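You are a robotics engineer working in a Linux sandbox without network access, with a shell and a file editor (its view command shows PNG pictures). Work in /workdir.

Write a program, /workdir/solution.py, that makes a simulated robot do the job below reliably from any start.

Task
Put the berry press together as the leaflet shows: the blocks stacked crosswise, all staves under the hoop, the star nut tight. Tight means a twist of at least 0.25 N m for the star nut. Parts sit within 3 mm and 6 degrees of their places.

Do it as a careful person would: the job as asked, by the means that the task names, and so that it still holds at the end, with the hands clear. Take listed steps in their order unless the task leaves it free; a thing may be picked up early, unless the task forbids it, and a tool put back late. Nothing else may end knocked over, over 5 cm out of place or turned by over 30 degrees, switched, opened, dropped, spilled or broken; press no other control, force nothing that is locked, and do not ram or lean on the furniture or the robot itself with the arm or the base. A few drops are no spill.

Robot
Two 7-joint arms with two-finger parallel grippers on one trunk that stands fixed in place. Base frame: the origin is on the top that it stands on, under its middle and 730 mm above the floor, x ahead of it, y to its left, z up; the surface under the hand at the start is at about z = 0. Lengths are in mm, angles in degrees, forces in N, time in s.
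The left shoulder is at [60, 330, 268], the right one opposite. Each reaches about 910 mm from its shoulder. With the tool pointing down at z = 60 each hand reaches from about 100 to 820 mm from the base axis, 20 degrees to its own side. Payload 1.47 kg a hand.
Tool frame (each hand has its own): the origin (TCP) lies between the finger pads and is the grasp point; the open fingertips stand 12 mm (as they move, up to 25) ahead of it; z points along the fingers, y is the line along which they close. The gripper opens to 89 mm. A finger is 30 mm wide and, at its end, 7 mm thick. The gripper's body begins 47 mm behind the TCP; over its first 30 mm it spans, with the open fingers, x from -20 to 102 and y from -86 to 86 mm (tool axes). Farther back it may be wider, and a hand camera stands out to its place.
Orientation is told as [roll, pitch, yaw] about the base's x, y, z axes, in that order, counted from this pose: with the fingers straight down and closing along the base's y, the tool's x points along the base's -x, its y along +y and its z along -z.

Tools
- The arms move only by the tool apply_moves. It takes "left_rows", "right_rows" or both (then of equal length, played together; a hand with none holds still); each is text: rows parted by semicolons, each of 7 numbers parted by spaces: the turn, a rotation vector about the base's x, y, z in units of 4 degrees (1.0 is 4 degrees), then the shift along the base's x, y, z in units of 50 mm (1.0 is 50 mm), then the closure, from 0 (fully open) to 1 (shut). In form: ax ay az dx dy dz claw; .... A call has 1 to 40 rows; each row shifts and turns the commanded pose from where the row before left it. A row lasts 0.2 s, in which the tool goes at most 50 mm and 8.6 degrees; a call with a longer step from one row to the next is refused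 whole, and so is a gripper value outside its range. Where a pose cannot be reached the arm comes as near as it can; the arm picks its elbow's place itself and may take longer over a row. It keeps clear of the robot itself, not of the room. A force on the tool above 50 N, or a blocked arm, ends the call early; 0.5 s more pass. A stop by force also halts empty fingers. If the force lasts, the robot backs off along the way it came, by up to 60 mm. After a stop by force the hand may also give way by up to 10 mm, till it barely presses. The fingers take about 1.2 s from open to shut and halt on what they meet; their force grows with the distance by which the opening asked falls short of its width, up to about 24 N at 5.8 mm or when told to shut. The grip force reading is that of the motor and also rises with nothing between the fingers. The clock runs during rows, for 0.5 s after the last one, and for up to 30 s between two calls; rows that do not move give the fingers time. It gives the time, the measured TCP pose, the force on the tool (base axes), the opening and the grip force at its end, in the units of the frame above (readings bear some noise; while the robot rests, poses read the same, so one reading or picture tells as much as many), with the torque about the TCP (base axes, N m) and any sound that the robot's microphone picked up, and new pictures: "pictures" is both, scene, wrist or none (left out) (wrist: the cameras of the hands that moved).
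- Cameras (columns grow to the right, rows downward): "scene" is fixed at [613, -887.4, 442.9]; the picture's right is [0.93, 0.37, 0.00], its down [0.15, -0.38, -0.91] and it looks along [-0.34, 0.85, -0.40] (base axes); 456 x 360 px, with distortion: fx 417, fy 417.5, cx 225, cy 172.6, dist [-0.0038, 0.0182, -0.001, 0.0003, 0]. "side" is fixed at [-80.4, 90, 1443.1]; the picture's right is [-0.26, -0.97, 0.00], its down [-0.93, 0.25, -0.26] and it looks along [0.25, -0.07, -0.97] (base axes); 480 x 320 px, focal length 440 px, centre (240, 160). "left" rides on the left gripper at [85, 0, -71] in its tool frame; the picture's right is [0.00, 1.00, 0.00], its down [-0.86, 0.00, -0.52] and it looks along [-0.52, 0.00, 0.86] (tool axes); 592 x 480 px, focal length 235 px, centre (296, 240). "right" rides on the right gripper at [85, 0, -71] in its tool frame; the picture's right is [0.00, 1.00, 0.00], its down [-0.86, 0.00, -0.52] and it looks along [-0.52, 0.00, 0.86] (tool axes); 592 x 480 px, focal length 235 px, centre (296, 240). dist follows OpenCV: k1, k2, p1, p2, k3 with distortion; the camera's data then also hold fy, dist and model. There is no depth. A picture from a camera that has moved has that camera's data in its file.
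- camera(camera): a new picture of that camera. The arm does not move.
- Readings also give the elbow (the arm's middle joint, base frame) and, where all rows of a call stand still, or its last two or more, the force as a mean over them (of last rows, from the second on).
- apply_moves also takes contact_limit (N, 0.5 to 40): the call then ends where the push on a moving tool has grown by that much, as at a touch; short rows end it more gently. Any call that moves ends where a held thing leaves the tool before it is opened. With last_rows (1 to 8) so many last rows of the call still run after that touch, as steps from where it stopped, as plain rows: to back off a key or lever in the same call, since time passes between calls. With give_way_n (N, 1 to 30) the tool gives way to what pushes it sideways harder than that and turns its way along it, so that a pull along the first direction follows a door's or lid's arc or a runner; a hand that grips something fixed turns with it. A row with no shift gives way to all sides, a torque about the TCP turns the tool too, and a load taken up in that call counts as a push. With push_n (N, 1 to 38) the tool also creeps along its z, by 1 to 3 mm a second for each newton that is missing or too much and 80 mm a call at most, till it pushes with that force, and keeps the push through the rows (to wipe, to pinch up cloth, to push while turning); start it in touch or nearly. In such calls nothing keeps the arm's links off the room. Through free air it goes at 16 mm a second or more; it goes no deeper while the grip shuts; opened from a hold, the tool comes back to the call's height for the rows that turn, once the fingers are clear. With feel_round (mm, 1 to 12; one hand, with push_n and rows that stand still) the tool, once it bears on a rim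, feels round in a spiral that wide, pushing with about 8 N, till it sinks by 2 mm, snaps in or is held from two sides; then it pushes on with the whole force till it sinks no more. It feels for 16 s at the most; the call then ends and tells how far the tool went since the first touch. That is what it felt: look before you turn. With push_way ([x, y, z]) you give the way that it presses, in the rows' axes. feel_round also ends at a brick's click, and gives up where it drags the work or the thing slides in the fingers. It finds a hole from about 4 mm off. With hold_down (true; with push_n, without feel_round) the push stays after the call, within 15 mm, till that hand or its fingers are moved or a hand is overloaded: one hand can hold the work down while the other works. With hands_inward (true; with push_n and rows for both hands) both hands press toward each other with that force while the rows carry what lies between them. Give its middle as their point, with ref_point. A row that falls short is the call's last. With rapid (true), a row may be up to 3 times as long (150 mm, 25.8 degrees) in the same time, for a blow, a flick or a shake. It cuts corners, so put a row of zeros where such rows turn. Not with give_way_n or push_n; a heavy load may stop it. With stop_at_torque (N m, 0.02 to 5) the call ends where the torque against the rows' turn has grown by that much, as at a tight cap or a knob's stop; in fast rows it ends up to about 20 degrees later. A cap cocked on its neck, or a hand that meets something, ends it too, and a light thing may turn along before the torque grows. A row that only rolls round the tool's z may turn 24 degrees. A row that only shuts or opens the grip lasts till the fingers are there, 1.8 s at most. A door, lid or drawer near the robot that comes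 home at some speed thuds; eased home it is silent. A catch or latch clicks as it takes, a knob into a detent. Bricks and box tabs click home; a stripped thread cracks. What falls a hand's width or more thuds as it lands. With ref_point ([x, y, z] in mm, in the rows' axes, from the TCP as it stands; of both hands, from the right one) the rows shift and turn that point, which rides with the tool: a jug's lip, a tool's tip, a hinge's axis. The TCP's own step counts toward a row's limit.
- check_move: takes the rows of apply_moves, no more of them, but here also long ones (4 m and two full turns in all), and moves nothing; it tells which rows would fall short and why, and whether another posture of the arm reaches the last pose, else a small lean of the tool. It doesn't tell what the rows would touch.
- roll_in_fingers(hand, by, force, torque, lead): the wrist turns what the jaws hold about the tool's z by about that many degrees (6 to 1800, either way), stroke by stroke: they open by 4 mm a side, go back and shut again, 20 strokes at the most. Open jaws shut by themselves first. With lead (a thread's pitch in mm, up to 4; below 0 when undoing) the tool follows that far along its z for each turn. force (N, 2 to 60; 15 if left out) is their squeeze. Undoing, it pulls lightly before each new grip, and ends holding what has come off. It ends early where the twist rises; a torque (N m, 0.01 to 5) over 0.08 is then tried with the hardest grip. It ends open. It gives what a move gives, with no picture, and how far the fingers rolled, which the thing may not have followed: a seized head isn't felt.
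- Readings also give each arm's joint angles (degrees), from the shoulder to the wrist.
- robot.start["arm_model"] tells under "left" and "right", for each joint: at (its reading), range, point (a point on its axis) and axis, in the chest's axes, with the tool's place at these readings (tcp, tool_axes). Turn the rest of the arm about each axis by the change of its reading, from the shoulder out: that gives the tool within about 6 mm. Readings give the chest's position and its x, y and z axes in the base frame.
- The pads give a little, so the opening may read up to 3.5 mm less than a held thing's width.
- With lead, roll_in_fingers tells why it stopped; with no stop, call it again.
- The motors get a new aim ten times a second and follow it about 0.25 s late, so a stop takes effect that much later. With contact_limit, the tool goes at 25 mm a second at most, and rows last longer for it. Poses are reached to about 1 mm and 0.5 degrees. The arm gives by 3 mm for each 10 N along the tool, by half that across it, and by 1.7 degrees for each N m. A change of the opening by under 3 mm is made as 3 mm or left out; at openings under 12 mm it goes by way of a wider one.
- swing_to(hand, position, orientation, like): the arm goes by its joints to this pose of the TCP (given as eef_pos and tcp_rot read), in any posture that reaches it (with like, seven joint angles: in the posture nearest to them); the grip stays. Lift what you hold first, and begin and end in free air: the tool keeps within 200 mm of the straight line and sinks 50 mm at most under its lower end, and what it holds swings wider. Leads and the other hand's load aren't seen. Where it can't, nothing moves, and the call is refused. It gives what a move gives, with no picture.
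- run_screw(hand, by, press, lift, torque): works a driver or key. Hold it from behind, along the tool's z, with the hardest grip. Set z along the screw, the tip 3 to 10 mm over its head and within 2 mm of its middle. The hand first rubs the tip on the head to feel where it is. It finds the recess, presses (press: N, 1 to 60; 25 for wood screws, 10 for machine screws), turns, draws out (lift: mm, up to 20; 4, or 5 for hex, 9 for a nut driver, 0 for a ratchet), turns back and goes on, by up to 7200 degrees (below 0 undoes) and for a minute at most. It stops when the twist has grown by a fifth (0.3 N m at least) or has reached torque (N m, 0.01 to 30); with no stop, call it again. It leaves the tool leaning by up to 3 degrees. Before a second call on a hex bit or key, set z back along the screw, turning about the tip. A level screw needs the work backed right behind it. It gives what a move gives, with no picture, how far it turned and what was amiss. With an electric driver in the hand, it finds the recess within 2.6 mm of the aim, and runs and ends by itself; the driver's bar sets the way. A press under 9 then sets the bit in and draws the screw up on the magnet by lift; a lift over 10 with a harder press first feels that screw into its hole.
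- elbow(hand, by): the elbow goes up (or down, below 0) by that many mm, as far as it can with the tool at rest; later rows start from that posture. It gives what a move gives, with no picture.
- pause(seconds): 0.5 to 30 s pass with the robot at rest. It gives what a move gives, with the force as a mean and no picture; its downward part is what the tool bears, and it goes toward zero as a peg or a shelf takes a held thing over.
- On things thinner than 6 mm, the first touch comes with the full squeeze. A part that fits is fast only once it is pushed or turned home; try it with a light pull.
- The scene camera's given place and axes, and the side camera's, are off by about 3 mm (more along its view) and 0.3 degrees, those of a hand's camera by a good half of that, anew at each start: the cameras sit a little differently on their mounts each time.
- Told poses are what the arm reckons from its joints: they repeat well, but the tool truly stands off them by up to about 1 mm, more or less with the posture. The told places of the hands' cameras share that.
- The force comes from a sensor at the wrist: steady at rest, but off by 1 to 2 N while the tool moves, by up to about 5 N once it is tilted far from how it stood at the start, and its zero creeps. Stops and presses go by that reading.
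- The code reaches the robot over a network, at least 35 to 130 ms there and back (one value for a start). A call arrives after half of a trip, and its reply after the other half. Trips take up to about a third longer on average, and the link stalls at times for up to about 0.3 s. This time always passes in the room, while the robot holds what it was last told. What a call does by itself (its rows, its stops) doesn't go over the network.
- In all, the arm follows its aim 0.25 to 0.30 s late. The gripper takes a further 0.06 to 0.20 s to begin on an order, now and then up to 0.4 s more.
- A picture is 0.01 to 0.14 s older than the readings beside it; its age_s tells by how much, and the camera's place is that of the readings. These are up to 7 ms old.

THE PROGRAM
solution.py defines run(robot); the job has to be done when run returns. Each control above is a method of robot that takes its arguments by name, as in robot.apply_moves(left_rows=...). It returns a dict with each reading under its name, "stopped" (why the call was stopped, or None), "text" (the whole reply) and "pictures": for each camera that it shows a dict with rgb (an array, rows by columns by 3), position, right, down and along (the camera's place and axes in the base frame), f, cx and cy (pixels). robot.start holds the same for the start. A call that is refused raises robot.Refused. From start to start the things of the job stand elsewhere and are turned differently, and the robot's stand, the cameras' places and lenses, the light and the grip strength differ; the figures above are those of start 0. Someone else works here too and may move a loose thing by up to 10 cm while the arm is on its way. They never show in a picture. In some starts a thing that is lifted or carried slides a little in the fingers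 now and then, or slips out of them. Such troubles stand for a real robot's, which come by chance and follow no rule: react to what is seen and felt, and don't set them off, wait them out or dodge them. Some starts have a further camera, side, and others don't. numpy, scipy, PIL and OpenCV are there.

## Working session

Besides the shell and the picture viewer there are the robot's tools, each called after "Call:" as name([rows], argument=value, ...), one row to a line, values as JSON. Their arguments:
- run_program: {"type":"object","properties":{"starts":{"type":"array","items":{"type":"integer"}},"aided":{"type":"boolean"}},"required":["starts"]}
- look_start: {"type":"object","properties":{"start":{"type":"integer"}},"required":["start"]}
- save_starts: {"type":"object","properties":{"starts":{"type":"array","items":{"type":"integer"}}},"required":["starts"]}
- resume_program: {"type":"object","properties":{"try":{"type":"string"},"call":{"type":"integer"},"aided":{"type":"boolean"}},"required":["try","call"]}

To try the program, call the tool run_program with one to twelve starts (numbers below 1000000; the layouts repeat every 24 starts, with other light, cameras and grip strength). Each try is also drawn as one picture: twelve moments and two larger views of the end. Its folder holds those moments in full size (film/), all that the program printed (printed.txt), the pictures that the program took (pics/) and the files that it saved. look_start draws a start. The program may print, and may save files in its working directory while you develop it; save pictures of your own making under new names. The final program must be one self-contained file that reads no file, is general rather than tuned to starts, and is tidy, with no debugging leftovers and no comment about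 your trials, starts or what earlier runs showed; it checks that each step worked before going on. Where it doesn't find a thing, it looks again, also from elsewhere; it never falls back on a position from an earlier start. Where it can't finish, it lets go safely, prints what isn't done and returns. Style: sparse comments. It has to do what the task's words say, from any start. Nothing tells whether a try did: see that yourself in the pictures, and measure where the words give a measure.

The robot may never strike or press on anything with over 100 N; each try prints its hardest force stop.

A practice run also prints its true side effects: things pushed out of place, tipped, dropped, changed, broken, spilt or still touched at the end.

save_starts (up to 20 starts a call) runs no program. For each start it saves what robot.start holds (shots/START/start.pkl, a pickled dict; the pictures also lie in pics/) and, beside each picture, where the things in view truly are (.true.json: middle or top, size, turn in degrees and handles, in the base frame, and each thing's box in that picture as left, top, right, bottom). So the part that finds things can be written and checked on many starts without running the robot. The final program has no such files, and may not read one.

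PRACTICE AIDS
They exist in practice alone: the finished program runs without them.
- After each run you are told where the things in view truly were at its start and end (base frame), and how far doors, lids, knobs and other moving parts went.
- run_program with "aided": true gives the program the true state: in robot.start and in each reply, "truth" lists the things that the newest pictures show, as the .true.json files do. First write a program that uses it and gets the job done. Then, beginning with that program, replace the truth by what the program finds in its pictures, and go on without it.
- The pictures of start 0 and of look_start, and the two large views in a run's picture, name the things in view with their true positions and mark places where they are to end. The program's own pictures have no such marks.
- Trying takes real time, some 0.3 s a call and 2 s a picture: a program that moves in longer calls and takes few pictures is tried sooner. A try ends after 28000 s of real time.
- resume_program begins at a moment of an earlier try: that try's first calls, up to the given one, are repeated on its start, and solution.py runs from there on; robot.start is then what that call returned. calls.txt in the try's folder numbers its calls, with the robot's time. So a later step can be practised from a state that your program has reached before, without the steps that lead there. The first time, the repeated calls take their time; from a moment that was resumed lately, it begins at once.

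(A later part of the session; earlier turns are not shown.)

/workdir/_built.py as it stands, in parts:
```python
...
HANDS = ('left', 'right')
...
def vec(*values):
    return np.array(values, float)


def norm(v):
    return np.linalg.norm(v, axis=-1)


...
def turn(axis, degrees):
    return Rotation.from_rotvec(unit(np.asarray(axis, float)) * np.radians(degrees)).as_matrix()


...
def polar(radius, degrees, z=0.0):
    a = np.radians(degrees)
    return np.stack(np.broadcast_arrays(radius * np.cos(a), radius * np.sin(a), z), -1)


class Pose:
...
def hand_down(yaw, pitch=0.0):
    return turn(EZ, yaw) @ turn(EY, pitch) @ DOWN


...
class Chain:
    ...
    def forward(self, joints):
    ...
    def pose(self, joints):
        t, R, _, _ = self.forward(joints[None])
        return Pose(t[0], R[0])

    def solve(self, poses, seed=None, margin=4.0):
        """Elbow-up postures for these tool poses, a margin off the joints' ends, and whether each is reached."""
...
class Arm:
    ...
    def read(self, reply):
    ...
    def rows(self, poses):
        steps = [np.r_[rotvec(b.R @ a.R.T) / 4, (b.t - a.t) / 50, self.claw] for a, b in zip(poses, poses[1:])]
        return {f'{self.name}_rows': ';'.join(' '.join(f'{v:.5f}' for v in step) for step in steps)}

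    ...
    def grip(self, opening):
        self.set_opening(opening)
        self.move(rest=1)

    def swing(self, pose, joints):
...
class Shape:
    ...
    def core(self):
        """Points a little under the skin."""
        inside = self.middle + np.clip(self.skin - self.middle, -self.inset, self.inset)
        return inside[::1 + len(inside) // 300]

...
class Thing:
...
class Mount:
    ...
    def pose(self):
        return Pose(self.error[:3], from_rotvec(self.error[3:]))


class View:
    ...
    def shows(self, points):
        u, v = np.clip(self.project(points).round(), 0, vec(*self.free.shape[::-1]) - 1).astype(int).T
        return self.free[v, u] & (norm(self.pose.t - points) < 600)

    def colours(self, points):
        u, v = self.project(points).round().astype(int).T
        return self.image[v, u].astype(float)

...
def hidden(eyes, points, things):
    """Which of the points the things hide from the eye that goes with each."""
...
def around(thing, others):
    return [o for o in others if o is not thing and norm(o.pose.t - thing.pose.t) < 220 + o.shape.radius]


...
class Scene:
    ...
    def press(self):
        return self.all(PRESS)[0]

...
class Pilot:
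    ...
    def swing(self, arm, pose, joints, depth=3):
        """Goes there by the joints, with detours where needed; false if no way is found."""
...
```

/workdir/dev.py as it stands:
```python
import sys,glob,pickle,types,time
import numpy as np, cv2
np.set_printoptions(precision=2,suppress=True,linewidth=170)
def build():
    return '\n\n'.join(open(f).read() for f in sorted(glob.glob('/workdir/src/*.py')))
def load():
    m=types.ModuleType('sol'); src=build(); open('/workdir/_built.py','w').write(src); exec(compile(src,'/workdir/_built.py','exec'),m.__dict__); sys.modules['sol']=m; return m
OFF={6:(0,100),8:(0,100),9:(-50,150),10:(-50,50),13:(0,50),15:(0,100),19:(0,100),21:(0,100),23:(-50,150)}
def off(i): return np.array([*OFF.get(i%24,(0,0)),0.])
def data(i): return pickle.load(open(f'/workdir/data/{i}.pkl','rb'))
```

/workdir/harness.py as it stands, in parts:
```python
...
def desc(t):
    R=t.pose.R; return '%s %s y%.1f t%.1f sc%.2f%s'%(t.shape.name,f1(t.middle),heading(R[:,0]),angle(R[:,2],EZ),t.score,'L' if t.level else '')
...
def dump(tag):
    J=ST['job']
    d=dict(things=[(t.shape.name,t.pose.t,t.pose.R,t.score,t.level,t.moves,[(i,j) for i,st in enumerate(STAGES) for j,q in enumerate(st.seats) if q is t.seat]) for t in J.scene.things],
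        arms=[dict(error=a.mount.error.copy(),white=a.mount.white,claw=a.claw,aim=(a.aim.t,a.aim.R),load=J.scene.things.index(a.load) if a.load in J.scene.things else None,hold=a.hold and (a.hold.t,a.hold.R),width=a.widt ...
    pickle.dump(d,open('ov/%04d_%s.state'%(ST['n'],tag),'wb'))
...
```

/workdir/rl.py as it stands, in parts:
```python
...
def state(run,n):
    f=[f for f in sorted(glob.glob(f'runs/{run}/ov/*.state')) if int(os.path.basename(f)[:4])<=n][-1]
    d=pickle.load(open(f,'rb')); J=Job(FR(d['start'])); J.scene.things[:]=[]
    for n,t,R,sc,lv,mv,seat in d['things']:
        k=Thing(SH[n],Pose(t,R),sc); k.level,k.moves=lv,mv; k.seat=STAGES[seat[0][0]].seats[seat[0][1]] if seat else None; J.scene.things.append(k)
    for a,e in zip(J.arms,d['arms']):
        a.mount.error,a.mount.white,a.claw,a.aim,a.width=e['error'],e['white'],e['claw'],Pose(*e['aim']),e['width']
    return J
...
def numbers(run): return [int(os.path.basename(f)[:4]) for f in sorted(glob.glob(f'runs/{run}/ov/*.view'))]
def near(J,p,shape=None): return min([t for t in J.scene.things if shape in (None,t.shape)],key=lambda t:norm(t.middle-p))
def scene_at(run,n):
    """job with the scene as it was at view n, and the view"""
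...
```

```bash
cd /workdir && ./lg 052_start105 705 790 all | cut -c1-200 | awk 'NR<26 || NR>38' | head -90; echo ....; ./lg 052_start105 328 340 all | cut -c1-200
```

```text
 705  1105 1433       . apply r (270.2 -470.1 349.9) (0.1 -0.1 80.1) F (-0.9 -0.5 0.3) op 34.0 j7 66 
 706  1109 1435       . swing r (315.4 255.5 271.7) (0.1 0.0 -179.8) F (-0.9 -0.6 0.5) op 34.0 j7 66 
 709  1115 1439       . apply r (314.7 256.3 161.3) (0.1 0.0 -179.8) F (-0.9 -0.7 0.4) op 34.0 j7 67 
 710  1115 1440    refine stave (314.3 255.7 58.0) y-178.8 t0.0 sc0.61L moved (-0.3 -0.5 -0.0) 0.9  
 711  1118 1441       . apply r (314.0 255.8 110.4) (0.1 0.0 -178.7) F (-1.0 -0.7 0.4) op 34.0 j7 66 
 712  1120 1444       . apply r (314.0 255.8 111.3) (0.1 0.0 -178.7) F (-0.9 -0.7 0.5) op 12.0 j7 66 
 713  1122 1448       . apply r (314.1 255.7 271.0) (0.2 0.0 -178.7) F (-1.0 -0.9 0.0) op 12.0 j7 66 
 714  1124 1450       . swing r (235.0 112.3 271.3) (-0.1 -0.3 -126.0) F (-0.9 -0.8 0.2) op 12.0 j7 14 
 716  1124 1451    load stave (236.0 113.0 217.2) y-126.5 t0.4 sc0.51L in hand (1.1 0.5 0.7) (0.0 -0.1 0.4) 
 716  1124 1451    press moved (2.9 -0.4 0.0) 0.08 (289.5 74.6 8.0 -0.0 -0.0 0.0)
 717  1129 1456       . apply r (237.0 111.3 161.5) (0.4 -0.1 -125.5) F (-0.9 -1.1 0.4) op 12.0 j7 14 
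 718  1129 1457    load stave (239.2 113.2 106.7) y-125.9 t2.4 sc0.46L in hand (1.5 -0.1 0.7) (-0.0 2.6 -0.1) 
 718  1129 1457    press moved (-0.1 -0.1 0.0) 0.04 (289.4 74.5 8.1 -0.1 -0.0 -0.0)
 719  1131 1458       . apply r (236.6 112.2 162.3) (0.2 -2.6 -125.4) F (-0.9 -0.8 0.4) op 12.0 j7 14 
 720  1131 1459    load stave (237.6 112.4 107.2) y-126.0 t0.1 sc0.41L in hand (0.3 0.2 0.2) (0.0 -0.0 0.2) 
 720  1131 1459    press moved (0.2 0.2 0.0) 0.04 (289.5 74.7 7.9 -0.1 -0.1 -0.1)
 721  1132 1460       . apply r (236.6 112.2 162.5) (0.2 -2.6 -125.4) F (-0.8 -0.7 0.1) op 12.0 j7 14 
 722  1133 1463       . apply r (236.9 112.7 157.3) (0.2 -2.6 -125.4) F (-1.0 -1.0 1.0) op 12.0 j7 14 stopped in row 7 (right hand): TOUCH
 723  1135 1469       . apply r (237.0 112.7 157.3) (0.2 -2.6 -125.4) F (-0.9 -1.0 1.0) op 12.0 j7 14 stopped in row 5 (right hand): TOUCH
 724  1136 1471       . apply r (237.1 113.4 159.6) (0.2 -2.6 -125.4) F (-0.9 -0.8 -0.1) op 12.0 j7 14 
 725  1138 1475       . apply r (237.4 114.0 157.4) (0.2 -2.6 -125.4) F (-1.2 -1.2 0.9) op 12.0 j7 14 stopped in row 7 (right hand): TOUCH
 726  1139 1477       . apply r (236.1 110.7 159.7) (0.2 -2.6 -125.4) F (-0.7 -0.7 0.1) op 12.0 j7 14 
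 727  1141 1482       . apply r (236.3 111.3 157.4) (0.2 -2.6 -125.4) F (-1.2 -1.1 1.2) op 12.0 j7 14 stopped in row 7 (right hand): TOUCH
 728  1142 1484       . apply r (235.5 112.9 159.9) (0.2 -2.6 -125.4) F (-0.7 -0.8 0.3) op 12.0 j7 14 
 729  1144 1490       . apply r (235.8 113.7 157.3) (0.5 -2.7 -125.6) F (-0.6 -0.9 1.1) op 12.0 j7 14 stopped in row 7 (right hand): TOUCH
 743  1165 1550       . apply r (238.8 113.0 157.2) (0.3 -2.5 -125.5) F (-1.0 -1.0 0.8) op 12.0 j7 14 stopped in row 7 (right hand): TOUCH
 744  1167 1552       . apply r (234.2 113.7 159.9) (0.3 -2.5 -125.5) F (-0.7 -0.6 0.1) op 12.0 j7 14 
 745  1168 1557       . apply r (234.6 114.3 158.2) (0.3 -2.4 -125.5) F (-1.0 -1.0 0.8) op 12.0 j7 15 stopped in row 6 (right hand): TOUCH
 746  1170 1560       . apply r (238.7 109.9 160.4) (0.3 -2.5 -125.5) F (-1.0 -0.6 0.2) op 12.0 j7 14 
 747  1172 1565       . apply r (238.8 110.5 158.2) (0.3 -2.4 -125.5) F (-0.9 -0.8 0.9) op 12.0 j7 14 stopped in row 7 (right hand): TOUCH
 747  1172 1565   LOWER the stave does not go in calls 26 height 17.2 side (2.3 -1.6)
 747  1172 1565 TROUBLE the stave does not go in
 748  1173 1569       . apply r (238.8 110.5 158.2) (0.3 -2.5 -125.5) F (-1.0 -1.0 0.8) op 12.0 j7 14 
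 748  1173 1569   REPLAN put 0
 750  1174 1573       . apply r (239.0 110.2 273.4) (0.3 -2.5 -125.5) F (-0.6 -0.8 0.2) op 12.0 j7 13 
 751  1177 1577       . swing r (194.1 226.5 273.4) (0.1 -2.4 150.8) F (-1.3 -0.5 0.3) op 12.0 j7 104 
 752  1177 1577    CHECK right hand would fall short: row 1 (row 1: the arm would meet the other arm; short by 109.0 mm and 0.0 degrees; no clear posture reaches the last pose from here; it does with 
 752  1177 1577 TROUBLE the stave cannot be put down this way
 753  1178 1578       . apply r (194.2 226.4 273.5) (0.1 -2.5 150.7) F (-0.8 -0.7 0.4) op 12.0 j7 104 
 753  1178 1578   REPLAN put 0
 754  1179 1580       . swing r (194.0 225.6 273.2) (0.1 -2.5 -179.4) F (-0.7 -0.9 0.2) op 12.0 j7 75 
 755  1179 1580    CHECK right hand would fall short: row 1 (row 1: the arm would meet the other arm; short by 110.0 mm and 0.0 degrees; no clear posture reaches the last pose from here; it does with 
 755  1179 1580 TROUBLE the stave cannot be put down this way
 756  1180 1581       . apply r (194.1 225.6 273.4) (0.0 -2.5 -179.5) F (-0.6 -0.8 0.2) op 12.0 j7 76 
 756  1180 1581   REPLAN put 0
 757  1182 1584       . swing r (195.1 226.5 273.1) (0.3 -2.7 120.8) F (-0.8 -0.8 0.4) op 12.0 j7 134 
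 758  1182 1584    CHECK right hand would fall short: row 1 (row 1: the arm would meet the other arm; short by 91.0 mm and 0.0 degrees; another posture of the arm reaches the last pose)
 758  1182 1584 TROUBLE the stave cannot be put down this way
 759  1183 1585       . apply r (195.1 226.6 273.1) (0.2 -2.7 120.4) F (-0.8 -0.9 0.1) op 12.0 j7 134 
 759  1183 1585   REPLAN put 0
 760  1185 1588       . swing r (194.3 226.2 273.3) (-0.1 -1.8 165.8) F (-0.9 -1.0 0.1) op 12.0 j7 89 
 761  1186 1590       . swing r (193.9 224.8 273.9) (0.0 -2.4 -149.6) F (-0.8 -0.8 -0.2) op 12.0 j7 46 
 762  1186 1590    CHECK right hand would fall short: row 1 (row 1: the arm would meet the other arm; short by 116.0 mm and 0.0 degrees; another posture of the arm reaches the last pose)
 762  1186 1590 TROUBLE the stave cannot be put down this way
 763  1187 1591       . apply r (193.7 224.8 273.7) (0.0 -2.4 -149.7) F (-0.8 -0.6 0.3) op 12.0 j7 46 
 763  1187 1591   REPLAN put 0
 764  1190 1594       . swing r (194.6 225.7 323.4) (0.1 -1.4 150.5) F (-0.8 -0.7 -0.1) op 12.0 j7 106 
 765  1192 1596       . swing r (195.3 226.5 273.3) (0.0 -2.4 90.8) F (-0.9 -0.8 0.3) op 12.0 j7 165 
 766  1192 1596    CHECK right hand would fall short: row 1 (row 1: the arm would meet the other arm; short by 155.0 mm and 0.0 degrees; another posture of the arm reaches the last pose)
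 766  1192 1596 TROUBLE the stave cannot be put down this way
 767  1193 1597       . apply r (195.3 226.5 272.9) (0.0 -2.4 90.4) F (-0.8 -1.0 0.2) op 12.0 j7 166 
 767  1193 1597   REPLAN put 0
 768  1196 1602       . swing r (269.5 -469.7 350.3) (0.0 0.1 80.0) F (-0.8 -0.6 0.1) op 12.0 j7 66 
 769  1202 1608       . swing r (195.8 225.6 273.2) (0.3 -2.6 60.4) F (-0.6 -0.5 -0.1) op 12.0 j7 -163 
 770  1202 1608    CHECK right hand would fall short: row 1 (row 1: the arm would meet the other arm; short by 155.0 mm and 0.0 degrees; no clear posture reaches the last pose from here; it does with 
 770  1202 1608 TROUBLE the stave cannot be put down this way
 771  1203 1609       . apply r (195.7 225.3 273.5) (0.3 -2.6 60.4) F (-0.7 -0.6 0.4) op 12.0 j7 -163 
 771  1203 1609   REPLAN put 0
 772  1203 1610    REFUSED swing_to it found no way there; nothing moved
 773  1209 1616       . swing r (269.5 -469.5 350.2) (0.0 -0.1 79.8) F (-0.7 -0.9 0.1) op 12.0 j7 66 
 774  1212 1620       . swing r (194.9 223.9 273.4) (0.0 -2.3 -119.5) F (-0.8 -0.8 0.1) op 12.0 j7 16 
 775  1212 1620    CHECK right hand would fall short: row 1 (row 1: the arm would meet the other arm; short by 154.0 mm and 0.0 degrees; no clear posture reaches the last pose from here; it does with 
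 775  1212 1620 TROUBLE the stave cannot be put down this way
 776  1214 1622       . apply r (193.7 224.4 273.2) (0.0 -2.3 -119.5) F (-0.8 -1.1 0.5) op 12.0 j7 16 
 776  1214 1622   REPLAN put 0
 777  1216 1624       . swing r (194.1 223.9 272.9) (0.3 -2.7 -89.5) F (-0.8 -0.7 0.2) op 12.0 j7 -13 
 778  1216 1624    CHECK right hand would fall short: row 1 (row 1: the arm would meet the other arm; short by 160.0 mm and 0.0 degrees; no clear posture reaches the last pose from here; it does with 
 778  1216 1624 TROUBLE the stave cannot be put down this way
 779  1216 1625       . apply r (194.1 223.7 272.9) (0.3 -2.7 -89.7) F (-0.7 -0.8 0.1) op 12.0 j7 -13 
 779  1216 1625   REPLAN put 0
 780  1216 1626    REFUSED swing_to it found no way there; nothing moved
 781  1220 1629       . swing r (269.3 -469.9 350.1) (-0.1 0.1 80.0) F (-0.9 -0.8 0.2) op 12.0 j7 66 
 782  1223 1632       . swing r (253.6 306.7 272.5) (0.1 -2.4 120.7) F (-1.0 -0.6 0.5) op 12.0 j7 132 
 784  1223 1633    load stave (252.9 307.6 214.4) y120.5 t2.2 sc0.50L in hand (-1.9 -0.5 3.1) (-0.0 -2.3 -0.4) 
 785  1230 1639       . apply r (254.3 306.1 127.5) (-0.2 -0.3 120.2) F (-0.4 -0.4 0.3) op 12.0 j7 133 
 786  1230 1640    load stave (255.0 305.6 69.4) y120.2 t0.3 sc0.48L in hand (-0.2 -0.2 -0.0) (0.0 0.0 -0.1) 
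 787  1233 1644       . apply r (254.5 306.1 115.4) (0.2 0.0 120.2) F (-0.5 -0.8 1.2) op 12.0 j7 133 stopped in row 13 (right hand): TOUCH
 787  1233 1644   LOWER  calls 1 height -0.6 side (0.0 0.0)
 788  1234 1648       . apply r (254.5 306.0 115.4) (0.2 0.0 120.2) F (-0.7 -0.7 0.9) op 24.8 j7 133 
 789  1236 1654       . apply r (254.6 305.8 164.6) (0.2 0.0 120.2) F (-0.6 -0.7 0.4) op 24.8 j7 133 
....
 328   457  557       . apply l (264.1 45.1 131.6) (0.2 -11.8 90.1) F (0.2 -0.8 -0.3) op 60.1 j7 -28 
 329   457  558    refine half plate (261.6 75.8 47.7) y90.8 t0.3 sc0.57L moved (-1.4 0.2 0.0) 0.9  True
 329   457  558    press moved (-0.3 0.6 0.0) 0.14 (287.8 77.4 8.4 0.4 0.1 0.1)
 329   457  558   CHECK half plate (261.6 75.8 47.7) y90.8 t0.3 sc0.57L seated (1.6 0.8)  
 329   457  563 PLAN lower blocks 5.6s block (162.8 -196.8 20.9) y178.9 t0.0 sc0.75L left final to (287.8 56.4 71.1) gap 12.0 13.6 cost 8.1 1.5 2.6 w 74 op 89.0 86 tilt 15 15
 331   461  565       . apply l (264.3 44.9 195.4) (0.2 -11.8 90.1) F (0.2 -0.8 -0.6) op 60.1 j7 -30 
 332   462  566       . apply l (264.3 45.1 195.3) (0.2 -11.8 90.1) F (0.2 -0.7 -0.5) op 88.8 j7 -30 
 333   467  568       . swing l (162.9 -191.8 199.6) (0.1 -14.9 -91.1) F (-0.3 0.2 0.2) op 88.8 j7 163 
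 336   468  570       . apply l (163.0 -191.4 180.6) (0.1 -14.9 -91.2) F (0.0 0.0 0.3) op 88.8 j7 163 
 336   468  570 TROUBLE the left hand did not get through
 336   468  573 PLAN lower blocks 3.2s block (162.8 -196.8 20.9) y-1.1 t0.0 sc0.75L right final to (287.8 98.4 71.1) gap 8.6 9.4 cost 7.8 1.5 4.5 w 74 op 89.0 86 tilt 30 30
 338   472  575       . apply l (163.3 -192.3 195.3) (0.1 -14.9 -91.2) F (-0.1 -0.3 -0.1) op 88.8 j7 163 
 339   475  576       . swing l (269.9 469.9 349.5) (0.0 -0.1 -80.0) F (-0.2 -0.2 -0.1) op 88.8 j7 66 
 340   476  577       . apply r (270.1 -470.5 350.3) (-0.1 -0.1 80.1) F (-0.5 0.0 0.6) op 88.8 j7 66 
```

```bash
cd /workdir && ./lg 052_start104 322 349 all | cut -c1-190; echo ....; ./lg 052_start104 590 612 all | cut -c1-170
```

```text
 322   550  642       . swing l (269.6 469.7 350.4) (0.2 0.2 -80.0) F (0.1 -0.4 0.4) op 44.3 j7 66 
 323   552  644       . apply r (269.8 -469.6 350.2) (-0.2 0.1 80.1) F (0.3 -0.4 -0.2) op 44.3 j7 66 
 324   554  646       . swing r (177.0 -272.5 205.1) (-12.9 37.6 46.8) F (-0.1 -0.6 -0.2) op 44.3 j7 170 
 327   560  650       . apply r (177.2 -272.2 86.8) (-12.7 37.6 46.9) F (0.6 -0.3 -0.3) op 44.3 j7 176 
 328   560  651    refine block (172.5 -299.4 19.2) y55.5 t12.1 sc0.67 moved (0.0 0.6 0.2) 0.3  
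 329   563  653       . apply r (184.5 -276.7 37.0) (-12.8 37.6 46.3) F (0.2 -0.6 -0.1) op 44.3 j7 175 
 330   564  656       . apply r (184.6 -276.8 37.0) (-12.8 37.6 46.3) F (0.1 -0.6 0.0) op 22.1 j7 175 
 331   567  660       . apply r (177.0 -271.7 204.8) (-12.8 37.6 46.3) F (0.3 -0.5 -0.7) op 22.1 j7 155 
 332   567  661    REFUSED swing_to it found no way there; nothing moved
 333   567  661    REFUSED swing_to it found no way there; nothing moved
 334   570  665       . swing r (269.6 -470.4 350.4) (0.0 -0.1 79.9) F (0.3 -0.1 -1.0) op 22.1 j7 66 
 335   575  672       . swing r (252.7 194.2 196.0) (0.0 45.0 -0.2) F (0.1 -0.4 -0.4) op 22.1 j7 -129 
 337   575  674    load block (228.1 194.1 173.1) y-0.0 t31.0 sc0.54 in hand (-7.6 -0.2 3.7) (-0.0 -31.0 -0.1) 
 337   575  674 TROUBLE the block has slid in the fingers
 338   577  676       . apply r (252.6 194.1 196.6) (0.1 45.0 -0.2) F (-0.1 -0.2 -0.6) op 22.1 j7 -129 
 338   577  676   REPLAN put 2
 340   578  677       . apply r (252.6 193.8 220.7) (-0.1 45.1 -0.3) F (0.3 -0.4 -0.7) op 22.1 j7 -127 
 341   580  679       . swing r (251.0 192.1 227.5) (-12.8 37.7 -43.4) F (0.1 -0.5 -0.6) op 22.1 j7 -99 
 343   580  680    load block (230.4 201.1 202.6) y-27.6 t38.6 sc0.52 in hand (0.3 0.0 -0.1) (0.0 0.0 0.0) 
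 344   586  686       . apply r (245.8 185.4 85.4) (-12.7 37.7 -43.2) F (0.0 -0.2 -0.6) op 22.1 j7 -111 
 345   586  687    load block (225.3 194.3 60.4) y-27.5 t38.6 sc0.57 in hand (-0.2 0.0 -0.0) (0.0 0.0 -0.0) 
 346   590  692       . apply r (246.3 185.5 68.1) (-12.7 37.7 -43.1) F (0.4 -0.7 0.0) op 22.1 j7 -112 stopped in row 16 (right hand): TOUCH
 346   590  692   LOWER  calls 1 height -5.1 side (0.0 0.0)
 347   591  695       . apply r (246.3 185.4 68.1) (-12.7 37.7 -43.1) F (0.3 -0.2 -0.4) op 35.3 j7 -112 
 348   593  696       . apply r (251.3 192.7 118.0) (-12.7 37.7 -43.1) F (0.3 -0.6 -0.3) op 34.9 j7 -107 
 349   593  697    refine block (224.5 194.4 48.2) y-23.7 t38.7 sc0.19L moved (-1.3 0.0 -0.0) 3.8  
 349   593  697   CHECK block (225.8 194.4 48.2) y-27.5 t38.7 sc0.19L aside   could not make out or take hold of: block
 349   593  697 TROUBLE could not make out or take hold of: block
 349   593  697 FIND ([array([225.79, 194.35,  48.23])],) 0
....
 590   958 1171       . apply l (270.0 470.0 350.4) (0.1 -0.2 -80.0) F (0.2 -0.6 0.8) op 34.0 j7 66 
 591   960 1173       . swing l (399.8 429.5 271.4) (0.2 -0.2 -169.2) F (0.3 -0.7 0.7) op 34.0 j7 -5 
 594   966 1179       . apply l (399.3 429.2 161.1) (0.3 -0.1 -169.0) F (0.3 -0.5 0.7) op 34.0 j7 -5 
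 595   966 1180    refine stave (399.4 429.1 57.9) y-167.3 t0.0 sc0.49L moved (0.1 -0.3 -0.0) 1.9  
 596   969 1183       . apply l (399.3 429.3 110.0) (0.3 -0.2 -167.3) F (0.1 -0.6 0.8) op 34.0 j7 -4 
 597   970 1186       . apply l (399.5 429.2 111.0) (0.3 -0.2 -167.3) F (0.2 -0.6 0.8) op 12.0 j7 -4 
 598   973 1190       . apply l (398.6 429.0 271.5) (0.3 -0.2 -167.4) F (0.1 -0.6 0.4) op 12.0 j7 -3 
 599   975 1193       . swing l (276.7 25.2 271.2) (0.2 -0.1 90.0) F (0.2 -0.8 0.3) op 12.0 j7 -36 
 601   975 1194    load stave (276.6 25.1 198.9) y90.0 t0.2 sc0.50L in hand (0.2 -0.2 19.2) (-0.0 0.0 -0.1) 
 601   975 1194    press moved (-0.7 -2.1 0.0) 0.13 (339.8 23.5 8.4 0.0 -0.0 0.1)
 602   980 1199       . apply l (275.7 23.3 179.9) (0.2 -0.1 90.1) F (0.2 -0.8 0.6) op 12.0 j7 -36 
 603   980 1200    load stave (275.6 23.1 107.4) y90.1 t0.2 sc0.53L in hand (0.1 0.0 0.2) (-0.0 0.0 0.0) 
 603   980 1200    press moved (-0.0 0.2 0.0) 0.02 (339.8 23.7 8.2 0.0 -0.0 0.1)
 604   982 1204       . apply l (276.1 23.3 171.4) (0.2 -0.2 90.1) F (0.1 -0.7 1.0) op 12.0 j7 -36 stopped in row 9 (left hand): TOUCH
 605   984 1210       . apply l (276.5 23.0 171.4) (0.2 -0.2 90.1) F (0.0 -0.5 0.9) op 12.0 j7 -36 stopped in row 5 (left hand): TOUCH
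 606   985 1212       . apply l (275.9 21.4 173.4) (0.2 -0.1 90.1) F (0.3 -0.7 0.4) op 12.0 j7 -35 
 607   987 1217       . apply l (276.0 21.6 171.5) (0.2 -0.2 90.1) F (0.6 -0.7 1.1) op 12.0 j7 -35 stopped in row 6 (left hand): TOUCH
 608   988 1219       . apply l (275.9 24.2 174.0) (0.2 -0.1 90.2) F (0.4 -0.7 0.2) op 12.0 j7 -36 
 609   990 1224       . apply l (276.0 24.3 171.3) (0.2 -0.2 90.2) F (0.4 -0.5 1.0) op 12.0 j7 -36 stopped in row 6 (left hand): TOUCH
 610   990 1226       . apply l (277.5 23.4 174.2) (0.2 -0.1 90.2) F (0.5 -0.9 0.1) op 12.0 j7 -36 
 611   992 1231       . apply l (277.8 22.8 171.3) (0.2 -0.2 90.1) F (0.2 -0.6 0.8) op 12.0 j7 -36 stopped in row 6 (left hand): TOUCH
 612   993 1233       . apply l (274.0 23.3 173.9) (0.2 -0.1 90.1) F (0.2 -0.7 0.2) op 12.0 j7 -35 
```

```bash
cd /workdir && ./lg 052_start103 680 688 all | cut -c1-170; echo ...; ./lg 052_start103 748 748 all | cut -c1-170 | tail -4;  echo ...; ./lg 052_start103 838 857 all | cut -c1-170; echo ....; ./lg 052_start108 548 562 all | cut -c1-190;  echo ....; ./lg 052_start101 473 482 all | cut -c1-170
```

```text
 681  1049 1297    load stave (364.5 105.1 216.9) y90.3 t0.6 sc0.50 in hand (0.5 -0.3 0.6) (0.0 0.0 -0.3) 
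 682  1056 1304       . apply r (339.7 105.1 95.1) (0.7 -59.9 -0.7) F (-0.7 -1.5 3.3) op 30.8 j7 -36 
 683  1056 1304    load stave (365.3 104.7 69.8) y90.2 t0.1 sc0.60 in hand (-0.5 -0.2 0.3) (0.0 0.0 -0.1) 
 684  1057 1305       . apply r (339.1 105.5 95.3) (0.7 -59.9 -0.7) F (-0.5 -1.3 3.4) op 30.8 j7 -36 
 685  1060 1310       . apply r (339.1 105.8 83.0) (0.8 -59.9 -0.7) F (0.1 -1.0 4.3) op 30.8 j7 -35 stopped in row 13 (right hand): TOUCH
 685  1060 1310   LOWER  calls 1 height -0.2 side (0.0 0.0)
 686  1061 1314       . apply r (339.1 105.8 82.9) (0.8 -59.9 -0.7) F (-0.4 -1.4 4.0) op 42.8 j7 -35 
 687  1063 1316       . apply r (339.5 104.7 132.7) (0.8 -59.9 -0.7) F (-0.6 -1.4 4.0) op 42.8 j7 -42 
 688  1063 1317    refine stave (363.2 105.0 57.9) y89.9 t0.0 sc0.05L moved (-1.5 -0.4 -0.0) 0.1  
 688  1063 1317   CHECK stave (364.7 105.5 57.9) y90.0 t0.0 sc0.05L aside   could not make out or take hold of: stave
 688  1063 1317 TROUBLE could not make out or take hold of: stave
 688  1063 1317 FIND ([array([364.7 , 105.46,  57.93])],) 0
...
 748  1113 1359   GONE ['stave (364.7 105.5 57.9) y90.0 t0.0 sc0.05L']
 748  1113 1368 SURVEY  ['(-0.4 -0.6 -0.6 -3.0 -0.2 -0.8)', '(-1.1 -0.1 1.9 -0.5 0.1 -1.8)'] missing []
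 748  1113 1368      stave (310.3 105.3 13.4) y90.2 t90.0 sc0.86L 
 748  1113 1368 PLAN staves 0.6s stave (559.9 -289.5 15.6) y90.8 t78.6 sc0.77 left ASIDE to (364.6 204.9 57.9) gap 19.4 17.6 cost 6.7 4.0 9.1 w 31 op 53 43 tilt 41 60
...
 838  1287 1578       . apply r (545.9 -382.1 31.1) (0.0 29.9 -178.4) F (0.4 0.1 2.4) op 52.8 j7 -120 
 839  1288 1579       . apply r (545.9 -382.0 31.2) (0.0 29.9 -178.4) F (0.5 -0.1 2.2) op 31.2 j7 -120 
 840  1291 1582       . apply r (545.7 -382.1 200.3) (0.0 29.9 -178.4) F (0.7 -0.6 2.1) op 31.2 j7 -19 
 841  1293 1585       . swing r (465.1 -100.6 279.2) (20.2 -9.9 -85.5) F (0.2 0.0 2.3) op 31.2 j7 -48 
 842  1295 1587       . swing r (340.0 104.7 242.8) (-0.3 -60.0 0.3) F (-0.1 -0.8 4.3) op 31.2 j7 -59 
 844  1295 1588    load stave (365.3 103.9 217.1) y90.4 t0.8 sc0.48L in hand (1.2 -0.7 0.6) (0.0 0.0 -0.8) 
 845  1302 1598       . apply r (340.2 105.8 115.0) (1.9 -60.2 -2.2) F (-0.4 -0.7 3.9) op 30.8 j7 -39 stopped in row 5 (right hand): TOUCH
 845  1302 1598 TROUBLE the stave has met something too early
 846  1303 1602       . apply r (338.8 105.6 114.8) (1.7 -60.3 -2.1) F (0.2 -1.3 4.2) op 30.8 j7 -39 
 846  1303 1602   REPLAN put 0
 848  1305 1607       . apply r (338.8 105.3 241.4) (1.2 -60.0 -1.4) F (0.1 -0.9 3.9) op 30.8 j7 -58 
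 849  1306 1608       . swing r (339.7 104.7 243.5) (1.2 -59.9 -1.4) F (0.0 -1.0 3.5) op 30.8 j7 -58 
 851  1306 1611    load stave (364.6 104.1 217.9) y90.3 t0.6 sc0.25L in hand (-0.0 -0.0 -0.3) (0.0 0.0 -0.6) 
 852  1314 1620       . apply r (340.2 105.3 114.8) (2.2 -60.3 -2.5) F (0.0 -2.2 5.0) op 30.8 j7 -38 stopped in row 5 (right hand): TOUCH
 853  1316 1625       . apply r (340.1 105.2 114.8) (2.3 -60.3 -2.6) F (0.2 -1.4 4.5) op 30.8 j7 -38 stopped in row 3 (right hand): TOUCH
 854  1317 1629       . apply r (340.0 105.2 114.8) (2.4 -60.3 -2.6) F (0.2 -1.4 4.5) op 30.8 j7 -38 stopped in row 3 (right hand): TOUCH
 854  1317 1629   LOWER  calls 2 height 31.5 side (0.0 0.0)
 855  1318 1634       . apply r (340.0 105.2 114.7) (2.4 -60.3 -2.6) F (0.2 -1.4 3.5) op 44.0 j7 -38 
 856  1320 1639       . apply r (340.2 103.8 164.8) (2.3 -60.3 -2.5) F (-0.1 -1.3 3.8) op 44.0 j7 -45 
 857  1320 1640    refine stave (362.0 103.8 57.9) y90.3 t0.0 sc0.55L moved (-3.1 -0.9 -0.0) 0.3  True
 857  1320 1640   CHECK stave (362.0 103.8 57.9) y90.3 t0.0 sc0.55L aside   
 857  1320 1640 FIND ([array([361.99, 103.82,  57.9 ])],) 0
....
 548   941 1212       . swing r (269.4 -470.4 350.5) (-0.1 -0.2 79.8) F (-0.8 -0.1 0.1) op 24.1 j7 66 
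 549   942 1213       . apply l (269.9 469.8 349.8) (-0.1 0.1 -80.1) F (0.3 0.5 0.1) op 52.8 j7 66 
 550   945 1214       . swing l (546.3 12.1 201.3) (4.4 9.0 -175.1) F (0.0 0.5 -0.5) op 52.8 j7 40 
 553   952 1219       . apply l (546.2 11.0 83.4) (4.4 9.0 -175.1) F (0.1 0.6 -0.4) op 52.8 j7 42 
 554   952 1220    refine stave (561.1 5.8 13.6) y-85.5 t98.6 sc0.75 moved (-0.4 -1.3 0.1) 0.3  
 555   955 1223       . apply l (545.8 5.6 32.6) (4.3 8.7 -174.9) F (0.2 0.4 -0.4) op 52.8 j7 43 
 556   957 1227       . apply l (546.1 5.9 32.8) (4.3 8.7 -174.9) F (0.7 1.0 -0.1) op 30.8 j7 43 
 557   960 1234       . apply l (545.3 9.3 202.7) (4.3 8.6 -174.9) F (0.4 0.3 -1.1) op 30.8 j7 41 
 558   961 1236       . swing l (354.6 109.3 195.6) (0.0 0.0 154.8) F (0.5 0.5 -0.5) op 30.8 j7 12 
 560   961 1237    load stave (365.6 103.9 174.3) y-115.3 t89.9 sc0.45 in hand (0.4 0.3 0.0) (0.0 0.0 0.2) 
 561   966 1243       . apply l (355.1 109.9 101.3) (0.0 -0.1 154.8) F (0.2 0.4 -0.1) op 0.0 j7 12 stopped in row 4 (left hand): the held thing left the tool
 561   966 1243 TROUBLE the stave has met something too early
 562   967 1243       . apply l (355.1 109.9 101.2) (0.0 0.0 154.8) F (0.2 0.3 -0.3) op 0.0 j7 12 
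 562   967 1243 FIND ([array([366.08, 104.46,  79.89]), array([366.08, 104.46,  79.89])],) 0
....
 473   786  990       . swing r (374.2 210.2 257.1) (0.1 -59.9 119.9) F (0.8 0.2 0.4) op 12.0 j7 67 
 475   786  992    load stave (365.5 225.2 215.3) y120.1 t0.4 sc0.44L in hand (3.0 -0.0 0.9) (0.0 0.0 -0.3) 
 476   793 1001       . apply r (374.8 210.5 112.3) (1.0 -59.9 119.2) F (0.9 -0.1 0.2) op 12.0 j7 51 
 477   793 1003    load stave (365.6 225.1 70.6) y119.9 t0.6 sc0.38L in hand (-0.1 0.3 -0.1) (-0.0 0.0 0.5) 
 478   795 1006       . apply r (374.7 210.4 112.3) (0.0 -59.8 120.0) F (1.0 0.1 0.3) op 12.0 j7 51 
 479   798 1013       . apply r (374.5 210.1 97.6) (0.0 -59.8 120.0) F (0.7 -0.3 1.0) op 12.0 j7 49 stopped in row 14 (right hand): TOUCH
 479   798 1013   LOWER  calls 1 height -2.2 side (0.0 0.0)
 480   800 1017       . apply r (374.5 210.1 97.6) (0.0 -59.8 120.0) F (0.5 -0.2 0.7) op 24.0 j7 49 
 481   801 1018       . apply r (374.2 210.1 147.3) (0.1 -59.8 119.9) F (0.8 -0.1 0.3) op 24.0 j7 55 
 482   801 1020    refine stave (369.0 219.2 59.5) y119.7 t7.4 sc0.66 moved (3.4 -5.7 1.4) 7.4  True
 482   801 1020   CHECK stave (365.6 224.9 58.1) y120.0 t0.0 sc0.66L aside   could not make out or take hold of: stave
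 482   801 1020 TROUBLE could not make out or take hold of: stave
 482   801 1020 FIND ([array([365.62, 224.87,  58.11])],) 0
```

```bash
cd /workdir && cat > t_tmp.py <<'E'
from rl import *
J=state('052_start103',830); a=J.arms[1]
for z,j7 in ((115,-39),(83,-35)):
    P=Pose((340,105,z),hand_down(0,-60))
    top=a.chain.solve([Pose((340,105,243),hand_down(0,-60))])[0][0]
    q,ok=a.chain.solve([P],top,0)
    print(top.round(),q.round(),ok)
    pts=a.chain.forward(q)[2][0]; print(pts.round())
l=J.arms[0]; print('left home',l.home_joints.round()); t,R,p,ax=l.chain.forward(l.home_joints[None]); print(p[0].round(),ax[0].round(2))
print('right home',a.home_joints.round()); t,R,p,ax=a.chain.forward(a.home_joints[None]); print(p[0].round(),ax[0].round(2))
for t in J.scene.parts:
    if not t.seat: print(desc(t))
E
python t_tmp.py; ./lg 052_start103 748 838 | grep -v "load\|refine" | cut -c1-170; grep -h "meet the" runs/0[45]*/log.txt | sed 's/.*CHECK//; s/short by.*//; s/[0-9]\+/N/g' | sort | uniq -c; grep -h "blocked" runs/0[345]*/log.txt | sed 's/.*stopped//' | sort | uniq -c
```

```text
[ 77.   3.  -0. 127. -73.  62. -58.] [[ 77.  18.  -1. 128. -82.  58. -40.]] [ True]
[[  60. -330.  268.]
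 [  60. -330.  268.]
 [  81. -240.  546.]
 [  93. -192.  530.]
 [ 155.   56.  289.]
 [ 155.   56.  289.]
 [ 210.  105.  190.]]
[ 77.   3.  -0. 127. -73.  62. -58.] [[ 77.  23.  -1. 127. -85.  57. -35.]] [ True]
[[  60. -330.  268.]
 [  60. -330.  268.]
 [  85. -218.  537.]
 [  97. -171.  517.]
 [ 157.   61.  260.]
 [ 157.   61.  260.]
 [ 210.  105.  158.]]
left home [-34. -44.  -0. 133.  -0.  91.  66.]
[[  60.  330.  268.]
 [  60.  330.  268.]
 [-109.  217.  479.]
 [ -78.  238.  516.]
 [ 207.  428.  597.]
 [ 207.  428.  597.]
 [ 270.  470.  500.]] [[ 0.    0.   -1.  ]
 [-0.55  0.83  0.  ]
 [ 0.58  0.38 -0.72]
 [-0.55  0.83  0.  ]
 [-0.83 -0.55 -0.01]
 [-0.55  0.83  0.  ]
 [-0.   -0.    1.  ]]
right home [-34. -44.   0. 133.   0.  91.  66.]
[[  60. -330.  268.]
 [  60. -330.  268.]
 [-109. -217.  479.]
 [ -77. -238.  516.]
 [ 207. -428.  597.]
 [ 207. -428.  597.]
 [ 270. -470.  500.]] [[ 0.    0.    1.  ]
 [ 0.55  0.83  0.  ]
 [-0.58  0.38  0.72]
 [ 0.55  0.83 -0.  ]
 [ 0.83 -0.55  0.01]
 [ 0.55  0.83  0.  ]
 [-0.    0.   -1.  ]]
hoop        [ 345.  -400.3    8.1] yaw    0.0 tilt   0.0 sc 0.93
star nut    [ 296.9 -245.4    8.2] yaw   30.0 tilt   0.0 sc 0.66
stave       [ 569.7 -380.7    5.9] yaw   92.2 tilt  90.0 sc 0.81
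 748  1113 1359   GONE ['stave (364.7 105.5 57.9) y90.0 t0.0 sc0.05L']
 748  1113 1368 SURVEY  ['(-0.4 -0.6 -0.6 -3.0 -0.2 -0.8)', '(-1.1 -0.1 1.9 -0.5 0.1 -1.8)'] missing []
 748  1113 1368      stave (310.3 105.3 13.4) y90.2 t90.0 sc0.86L 
 748  1113 1368 PLAN staves 0.6s stave (559.9 -289.5 15.6) y90.8 t78.6 sc0.77 left ASIDE to (364.6 204.9 57.9) gap 19.4 17.6 cost 6.7 4.0 9.1 w 31 op 53 43 tilt 41 60
 765  1160 1409   LOWER  calls 1 height -1.7 side (0.0 0.0)
 768  1164 1420   CHECK stave (364.5 208.2 57.9) y0.9 t0.0 sc0.60L aside   
 768  1164 1420 PLAN staves 0.1s stave (364.5 208.2 57.9) y0.9 t0.0 sc0.60L left final to (276.3 -75.2 91.2) gap 30.0 7.6 cost 0.4 0.0 0.8 w 12 op 34 24 tilt 0 0
 786  1195 1462   LOWER  calls 1 height -0.8 side (0.0 0.0)
 789  1198 1471   CHECK stave (276.0 -76.2 86.0) y89.5 t0.1 sc0.52L seated (1.2 0.6)  
 789  1198 1471 PLAN staves 0.2s stave (310.3 105.3 13.4) y90.2 t90.0 sc0.86L left ASIDE to (314.6 104.9 58.0) gap 10.6 30.0 cost 4.4 3.0 8.8 w 31 op 53 43 tilt 29 60
 806  1231 1504   LOWER  calls 1 height -1.1 side (0.0 0.0)
 809  1234 1508   CHECK stave (315.1 105.4 57.9) y150.2 t0.0 sc0.53L aside   
 809  1234 1509 PLAN staves 0.1s stave (315.1 105.4 57.9) y150.2 t0.0 sc0.53L left final to (319.5 -14.3 91.2) gap 30.0 6.0 cost 0.5 0.0 1.2 w 12 op 34 24 tilt 0 0
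 827  1267 1548   LOWER  calls 1 height -0.3 side (0.0 0.0)
 830  1270 1563   CHECK stave (320.3 -14.7 86.0) y-161.4 t0.1 sc0.44L seated (1.5 0.4)  
 830  1270 1564 PLAN staves 0.4s stave (569.7 -380.7 5.9) y92.2 t90.0 sc0.81L right ASIDE to (364.6 104.9 57.9) gap 27.0 30.0 cost 28.1 4.0 9.9 w 31 op 53 43 tilt 29 60
      5  left hand would fall short: row N (row N: the arm would meet the other arm; 
    302  left hand would fall short: row N (row N: the arm would meet the robot's body; 
      1  left hand would fall short: row N, N (row N: the arm would meet the other arm; 
     14  right hand would fall short: row N (row N: the arm would meet the other arm; 
    337  right hand would fall short: row N (row N: the arm would meet the robot's body; 
      8  right hand would fall short: row N, N (row N: the arm would meet the other arm; 
      4  right hand would fall short: row N, N (row N: the arm would meet the robot's body; 
      1  (left hand): the arm was blocked (arm near the other arm)
      2  (left hand): the arm was blocked (upper arm on the other arm)
```

View /workdir/runs/052_start103/film.png

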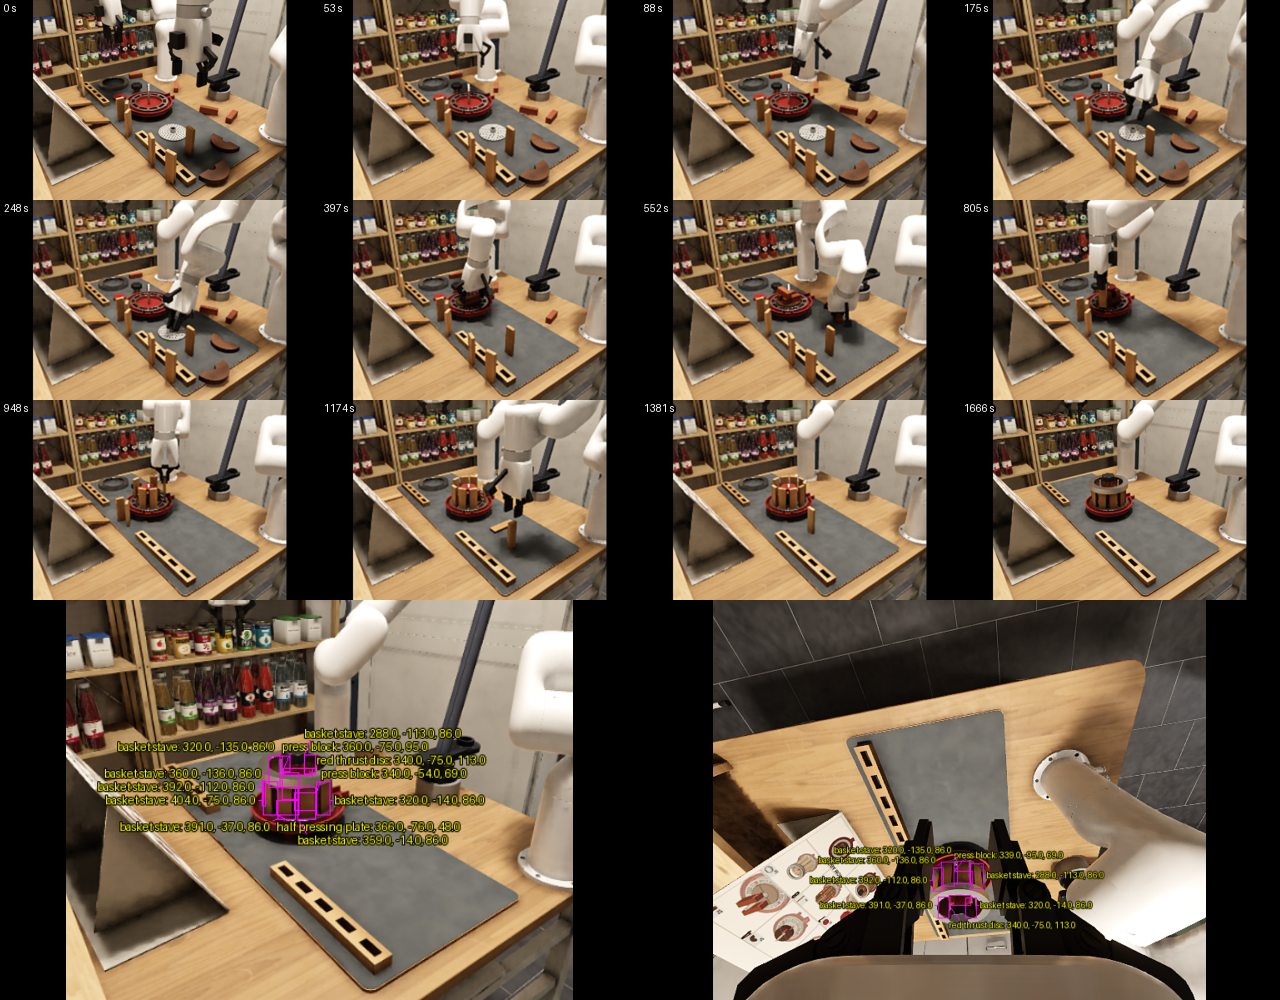

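```bash
cd /workdir && cat > solution.py <<'E'
import sys; sys.path.insert(0,'/workdir')
import dev,re,pickle,numpy as np
S=dev.load(); globals().update({k:v for k,v in S.__dict__.items() if not k.startswith('__')})
def run(robot):
    arms=[Arm(robot,n) for n in HANDS]; out=[]
    for a in arms: a.swing(a.home,a.home_joints)
    for a,o in (arms,arms[::-1]):
        col=o.chain.points[0]
        for yaw in (0,60,120,180,240,300):
            P=Pose((330,100*o.side,260),hand_down(yaw)); (q,),(ok,)=a.chain.solve([P])
            if not ok or not a.swing(P,q): continue
            for op in (30,):
                a.grip(op)
                for z in (60,130,200,270):
                    for b in (-80,-65,-50,-35,-20):
                        far=Pose(vec(*col[:2],z)+polar(300,b*o.side),P.R); end=Pose(vec(*col[:2],z)+polar(100,b*o.side),P.R)
                        t=robot.check_move(**a.rows([a.aim,far,end]))['text']
                        out.append((a.name,yaw,op,z,b,end.t,end.R,t))
        a.swing(a.home,a.home_joints)
    pickle.dump(out,open('probe.pkl','wb')); print(len(out))
E
```

```text
(no output)
```

Call:
run_program(starts=[0])

```text
start 0: the program ran to its end; ended at 85 s after 268 calls; force stops 0; side effects: none; picture: runs/053_start0/film.png
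truly, at the start (base frame, mm): round strainer middle [360.0, 110.0, 18.0], turned -90.0 degrees; half pressing plate middle [391.0, 260.0, 16.0], turned -90.0 degrees; half pressing plate middle [287.0, 314.0, 16.0], turned -15.0 degrees; press block middle [190.0, 344.0, 21.0], turned 106.0 degrees; press block middle [154.0, 72.0, 18.0], turned -163.0 degrees; press block middle [152.0, -274.0, 18.0], turned -5.0 degrees; press block middle [158.0, -414.0, 18.0], turned 37.0 degrees; red thrust disc middle [377.0, -260.0, 13.0], turned 7.0 degrees; basket stave middle [553.0, 81.0, 10.0], turned -94.0 degrees; basket stave middle [466.0, 19.0, 58.0], turned -119.0 degrees; basket stave middle [537.0, 248.0, 50.0], turned 159.0 degrees; basket stave middle [542.0, 160.0, 50.0], turned 17.0 degrees; basket stave middle [434.0, 364.0, 50.0], turned 122.0 degrees; basket stave middle [504.0, -102.0, 58.0], turned 34.0 degrees; basket stave middle [482.0, -152.0, 58.0], turned -26.0 degrees; basket stave middle [548.0, -265.0, 6.0], turned -26.0 degrees
truly, at the end (base frame, mm): round strainer middle [360.0, 110.0, 18.0], turned -90.0 degrees; half pressing plate middle [391.0, 260.0, 16.0], turned -90.0 degrees; half pressing plate middle [287.0, 314.0, 16.0], turned -15.0 degrees; press block middle [190.0, 344.0, 21.0], turned 106.0 degrees; press block middle [154.0, 72.0, 18.0], turned -163.0 degrees; press block middle [152.0, -274.0, 18.0], turned -5.0 degrees; press block middle [158.0, -414.0, 18.0], turned 37.0 degrees; red thrust disc middle [377.0, -260.0, 13.0], turned 7.0 degrees; basket stave middle [553.0, 81.0, 10.0], turned -94.0 degrees; basket stave middle [466.0, 19.0, 58.0], turned -119.0 degrees; basket stave middle [537.0, 248.0, 50.0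], turned 159.0 degrees; basket stave middle [542.0, 160.0, 50.0], turned 17.0 degrees; basket stave middle [434.0, 364.0, 50.0], turned 122.0 degrees; basket stave middle [504.0, -102.0, 58.0], turned 34.0 degrees; basket stave middle [482.0, -152.0, 58.0], turned -26.0 degrees; basket stave middle [548.0, -265.0, 6.0], turned -26.0 degrees
240
```

```bash
cd /workdir && cat > t_plate.py <<'E'
from rl import *
import sys
def cols(thing,views,others):
    points=thing.pose(thing.shape.core[::7]); E=[];P=[];C=[]
    for v in views:
        s=points[v.shows(points)]; E.append(np.broadcast_to(v.pose.t,s.shape)); P.append(s); C.append(v.colours(s)/v.mount.white)
    ok=~hidden(np.concatenate(E),np.concatenate(P),around(thing,others)); return np.concatenate(C)[ok]
out=[]
for f in sorted(glob.glob('runs/0[45]*/log.txt')):
    run=f.split('/')[1]
    if int(run[:3])<44 or not glob.glob(f'runs/{run}/ov/*.state'): continue
    L=open(f).read().split('\n'); N=set(numbers(run))
    for l in L:
        if 'refine half plate' in l or 'load half plate' in l:
            n=int(l[:4])
            if n not in N: continue
            try: J,arm,v=scene_at(run,n)
            except Exception as e: continue
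            p=np.array(l.split('(')[1].split(')')[0].split(),float); t=near(J,p,PLATE)
            if norm(t.middle-p)>6: continue
            kind='load' if 'load' in l else 'press' if norm((p-J.scene.press.pose.t)[:2])<60 else 'mat'
            out.append((run,n,kind,cols(t,[v],J.scene.things)))
            if kind=='press' and sum(bool(k.seat) for k in J.scene.all(PLATE))==0:
                other=Thing(PLATE,t.pose@Pose(R=turn(EZ,180))); out.append((run,n,'false',cols(other,[v],J.scene.things)))
pickle.dump(out,open('/tmp/platecols.pkl','wb')); print(len(out))
E
time python t_plate.py
```

```text
611
real	0m8.537s
user	0m7.531s
sys	0m0.577s
```

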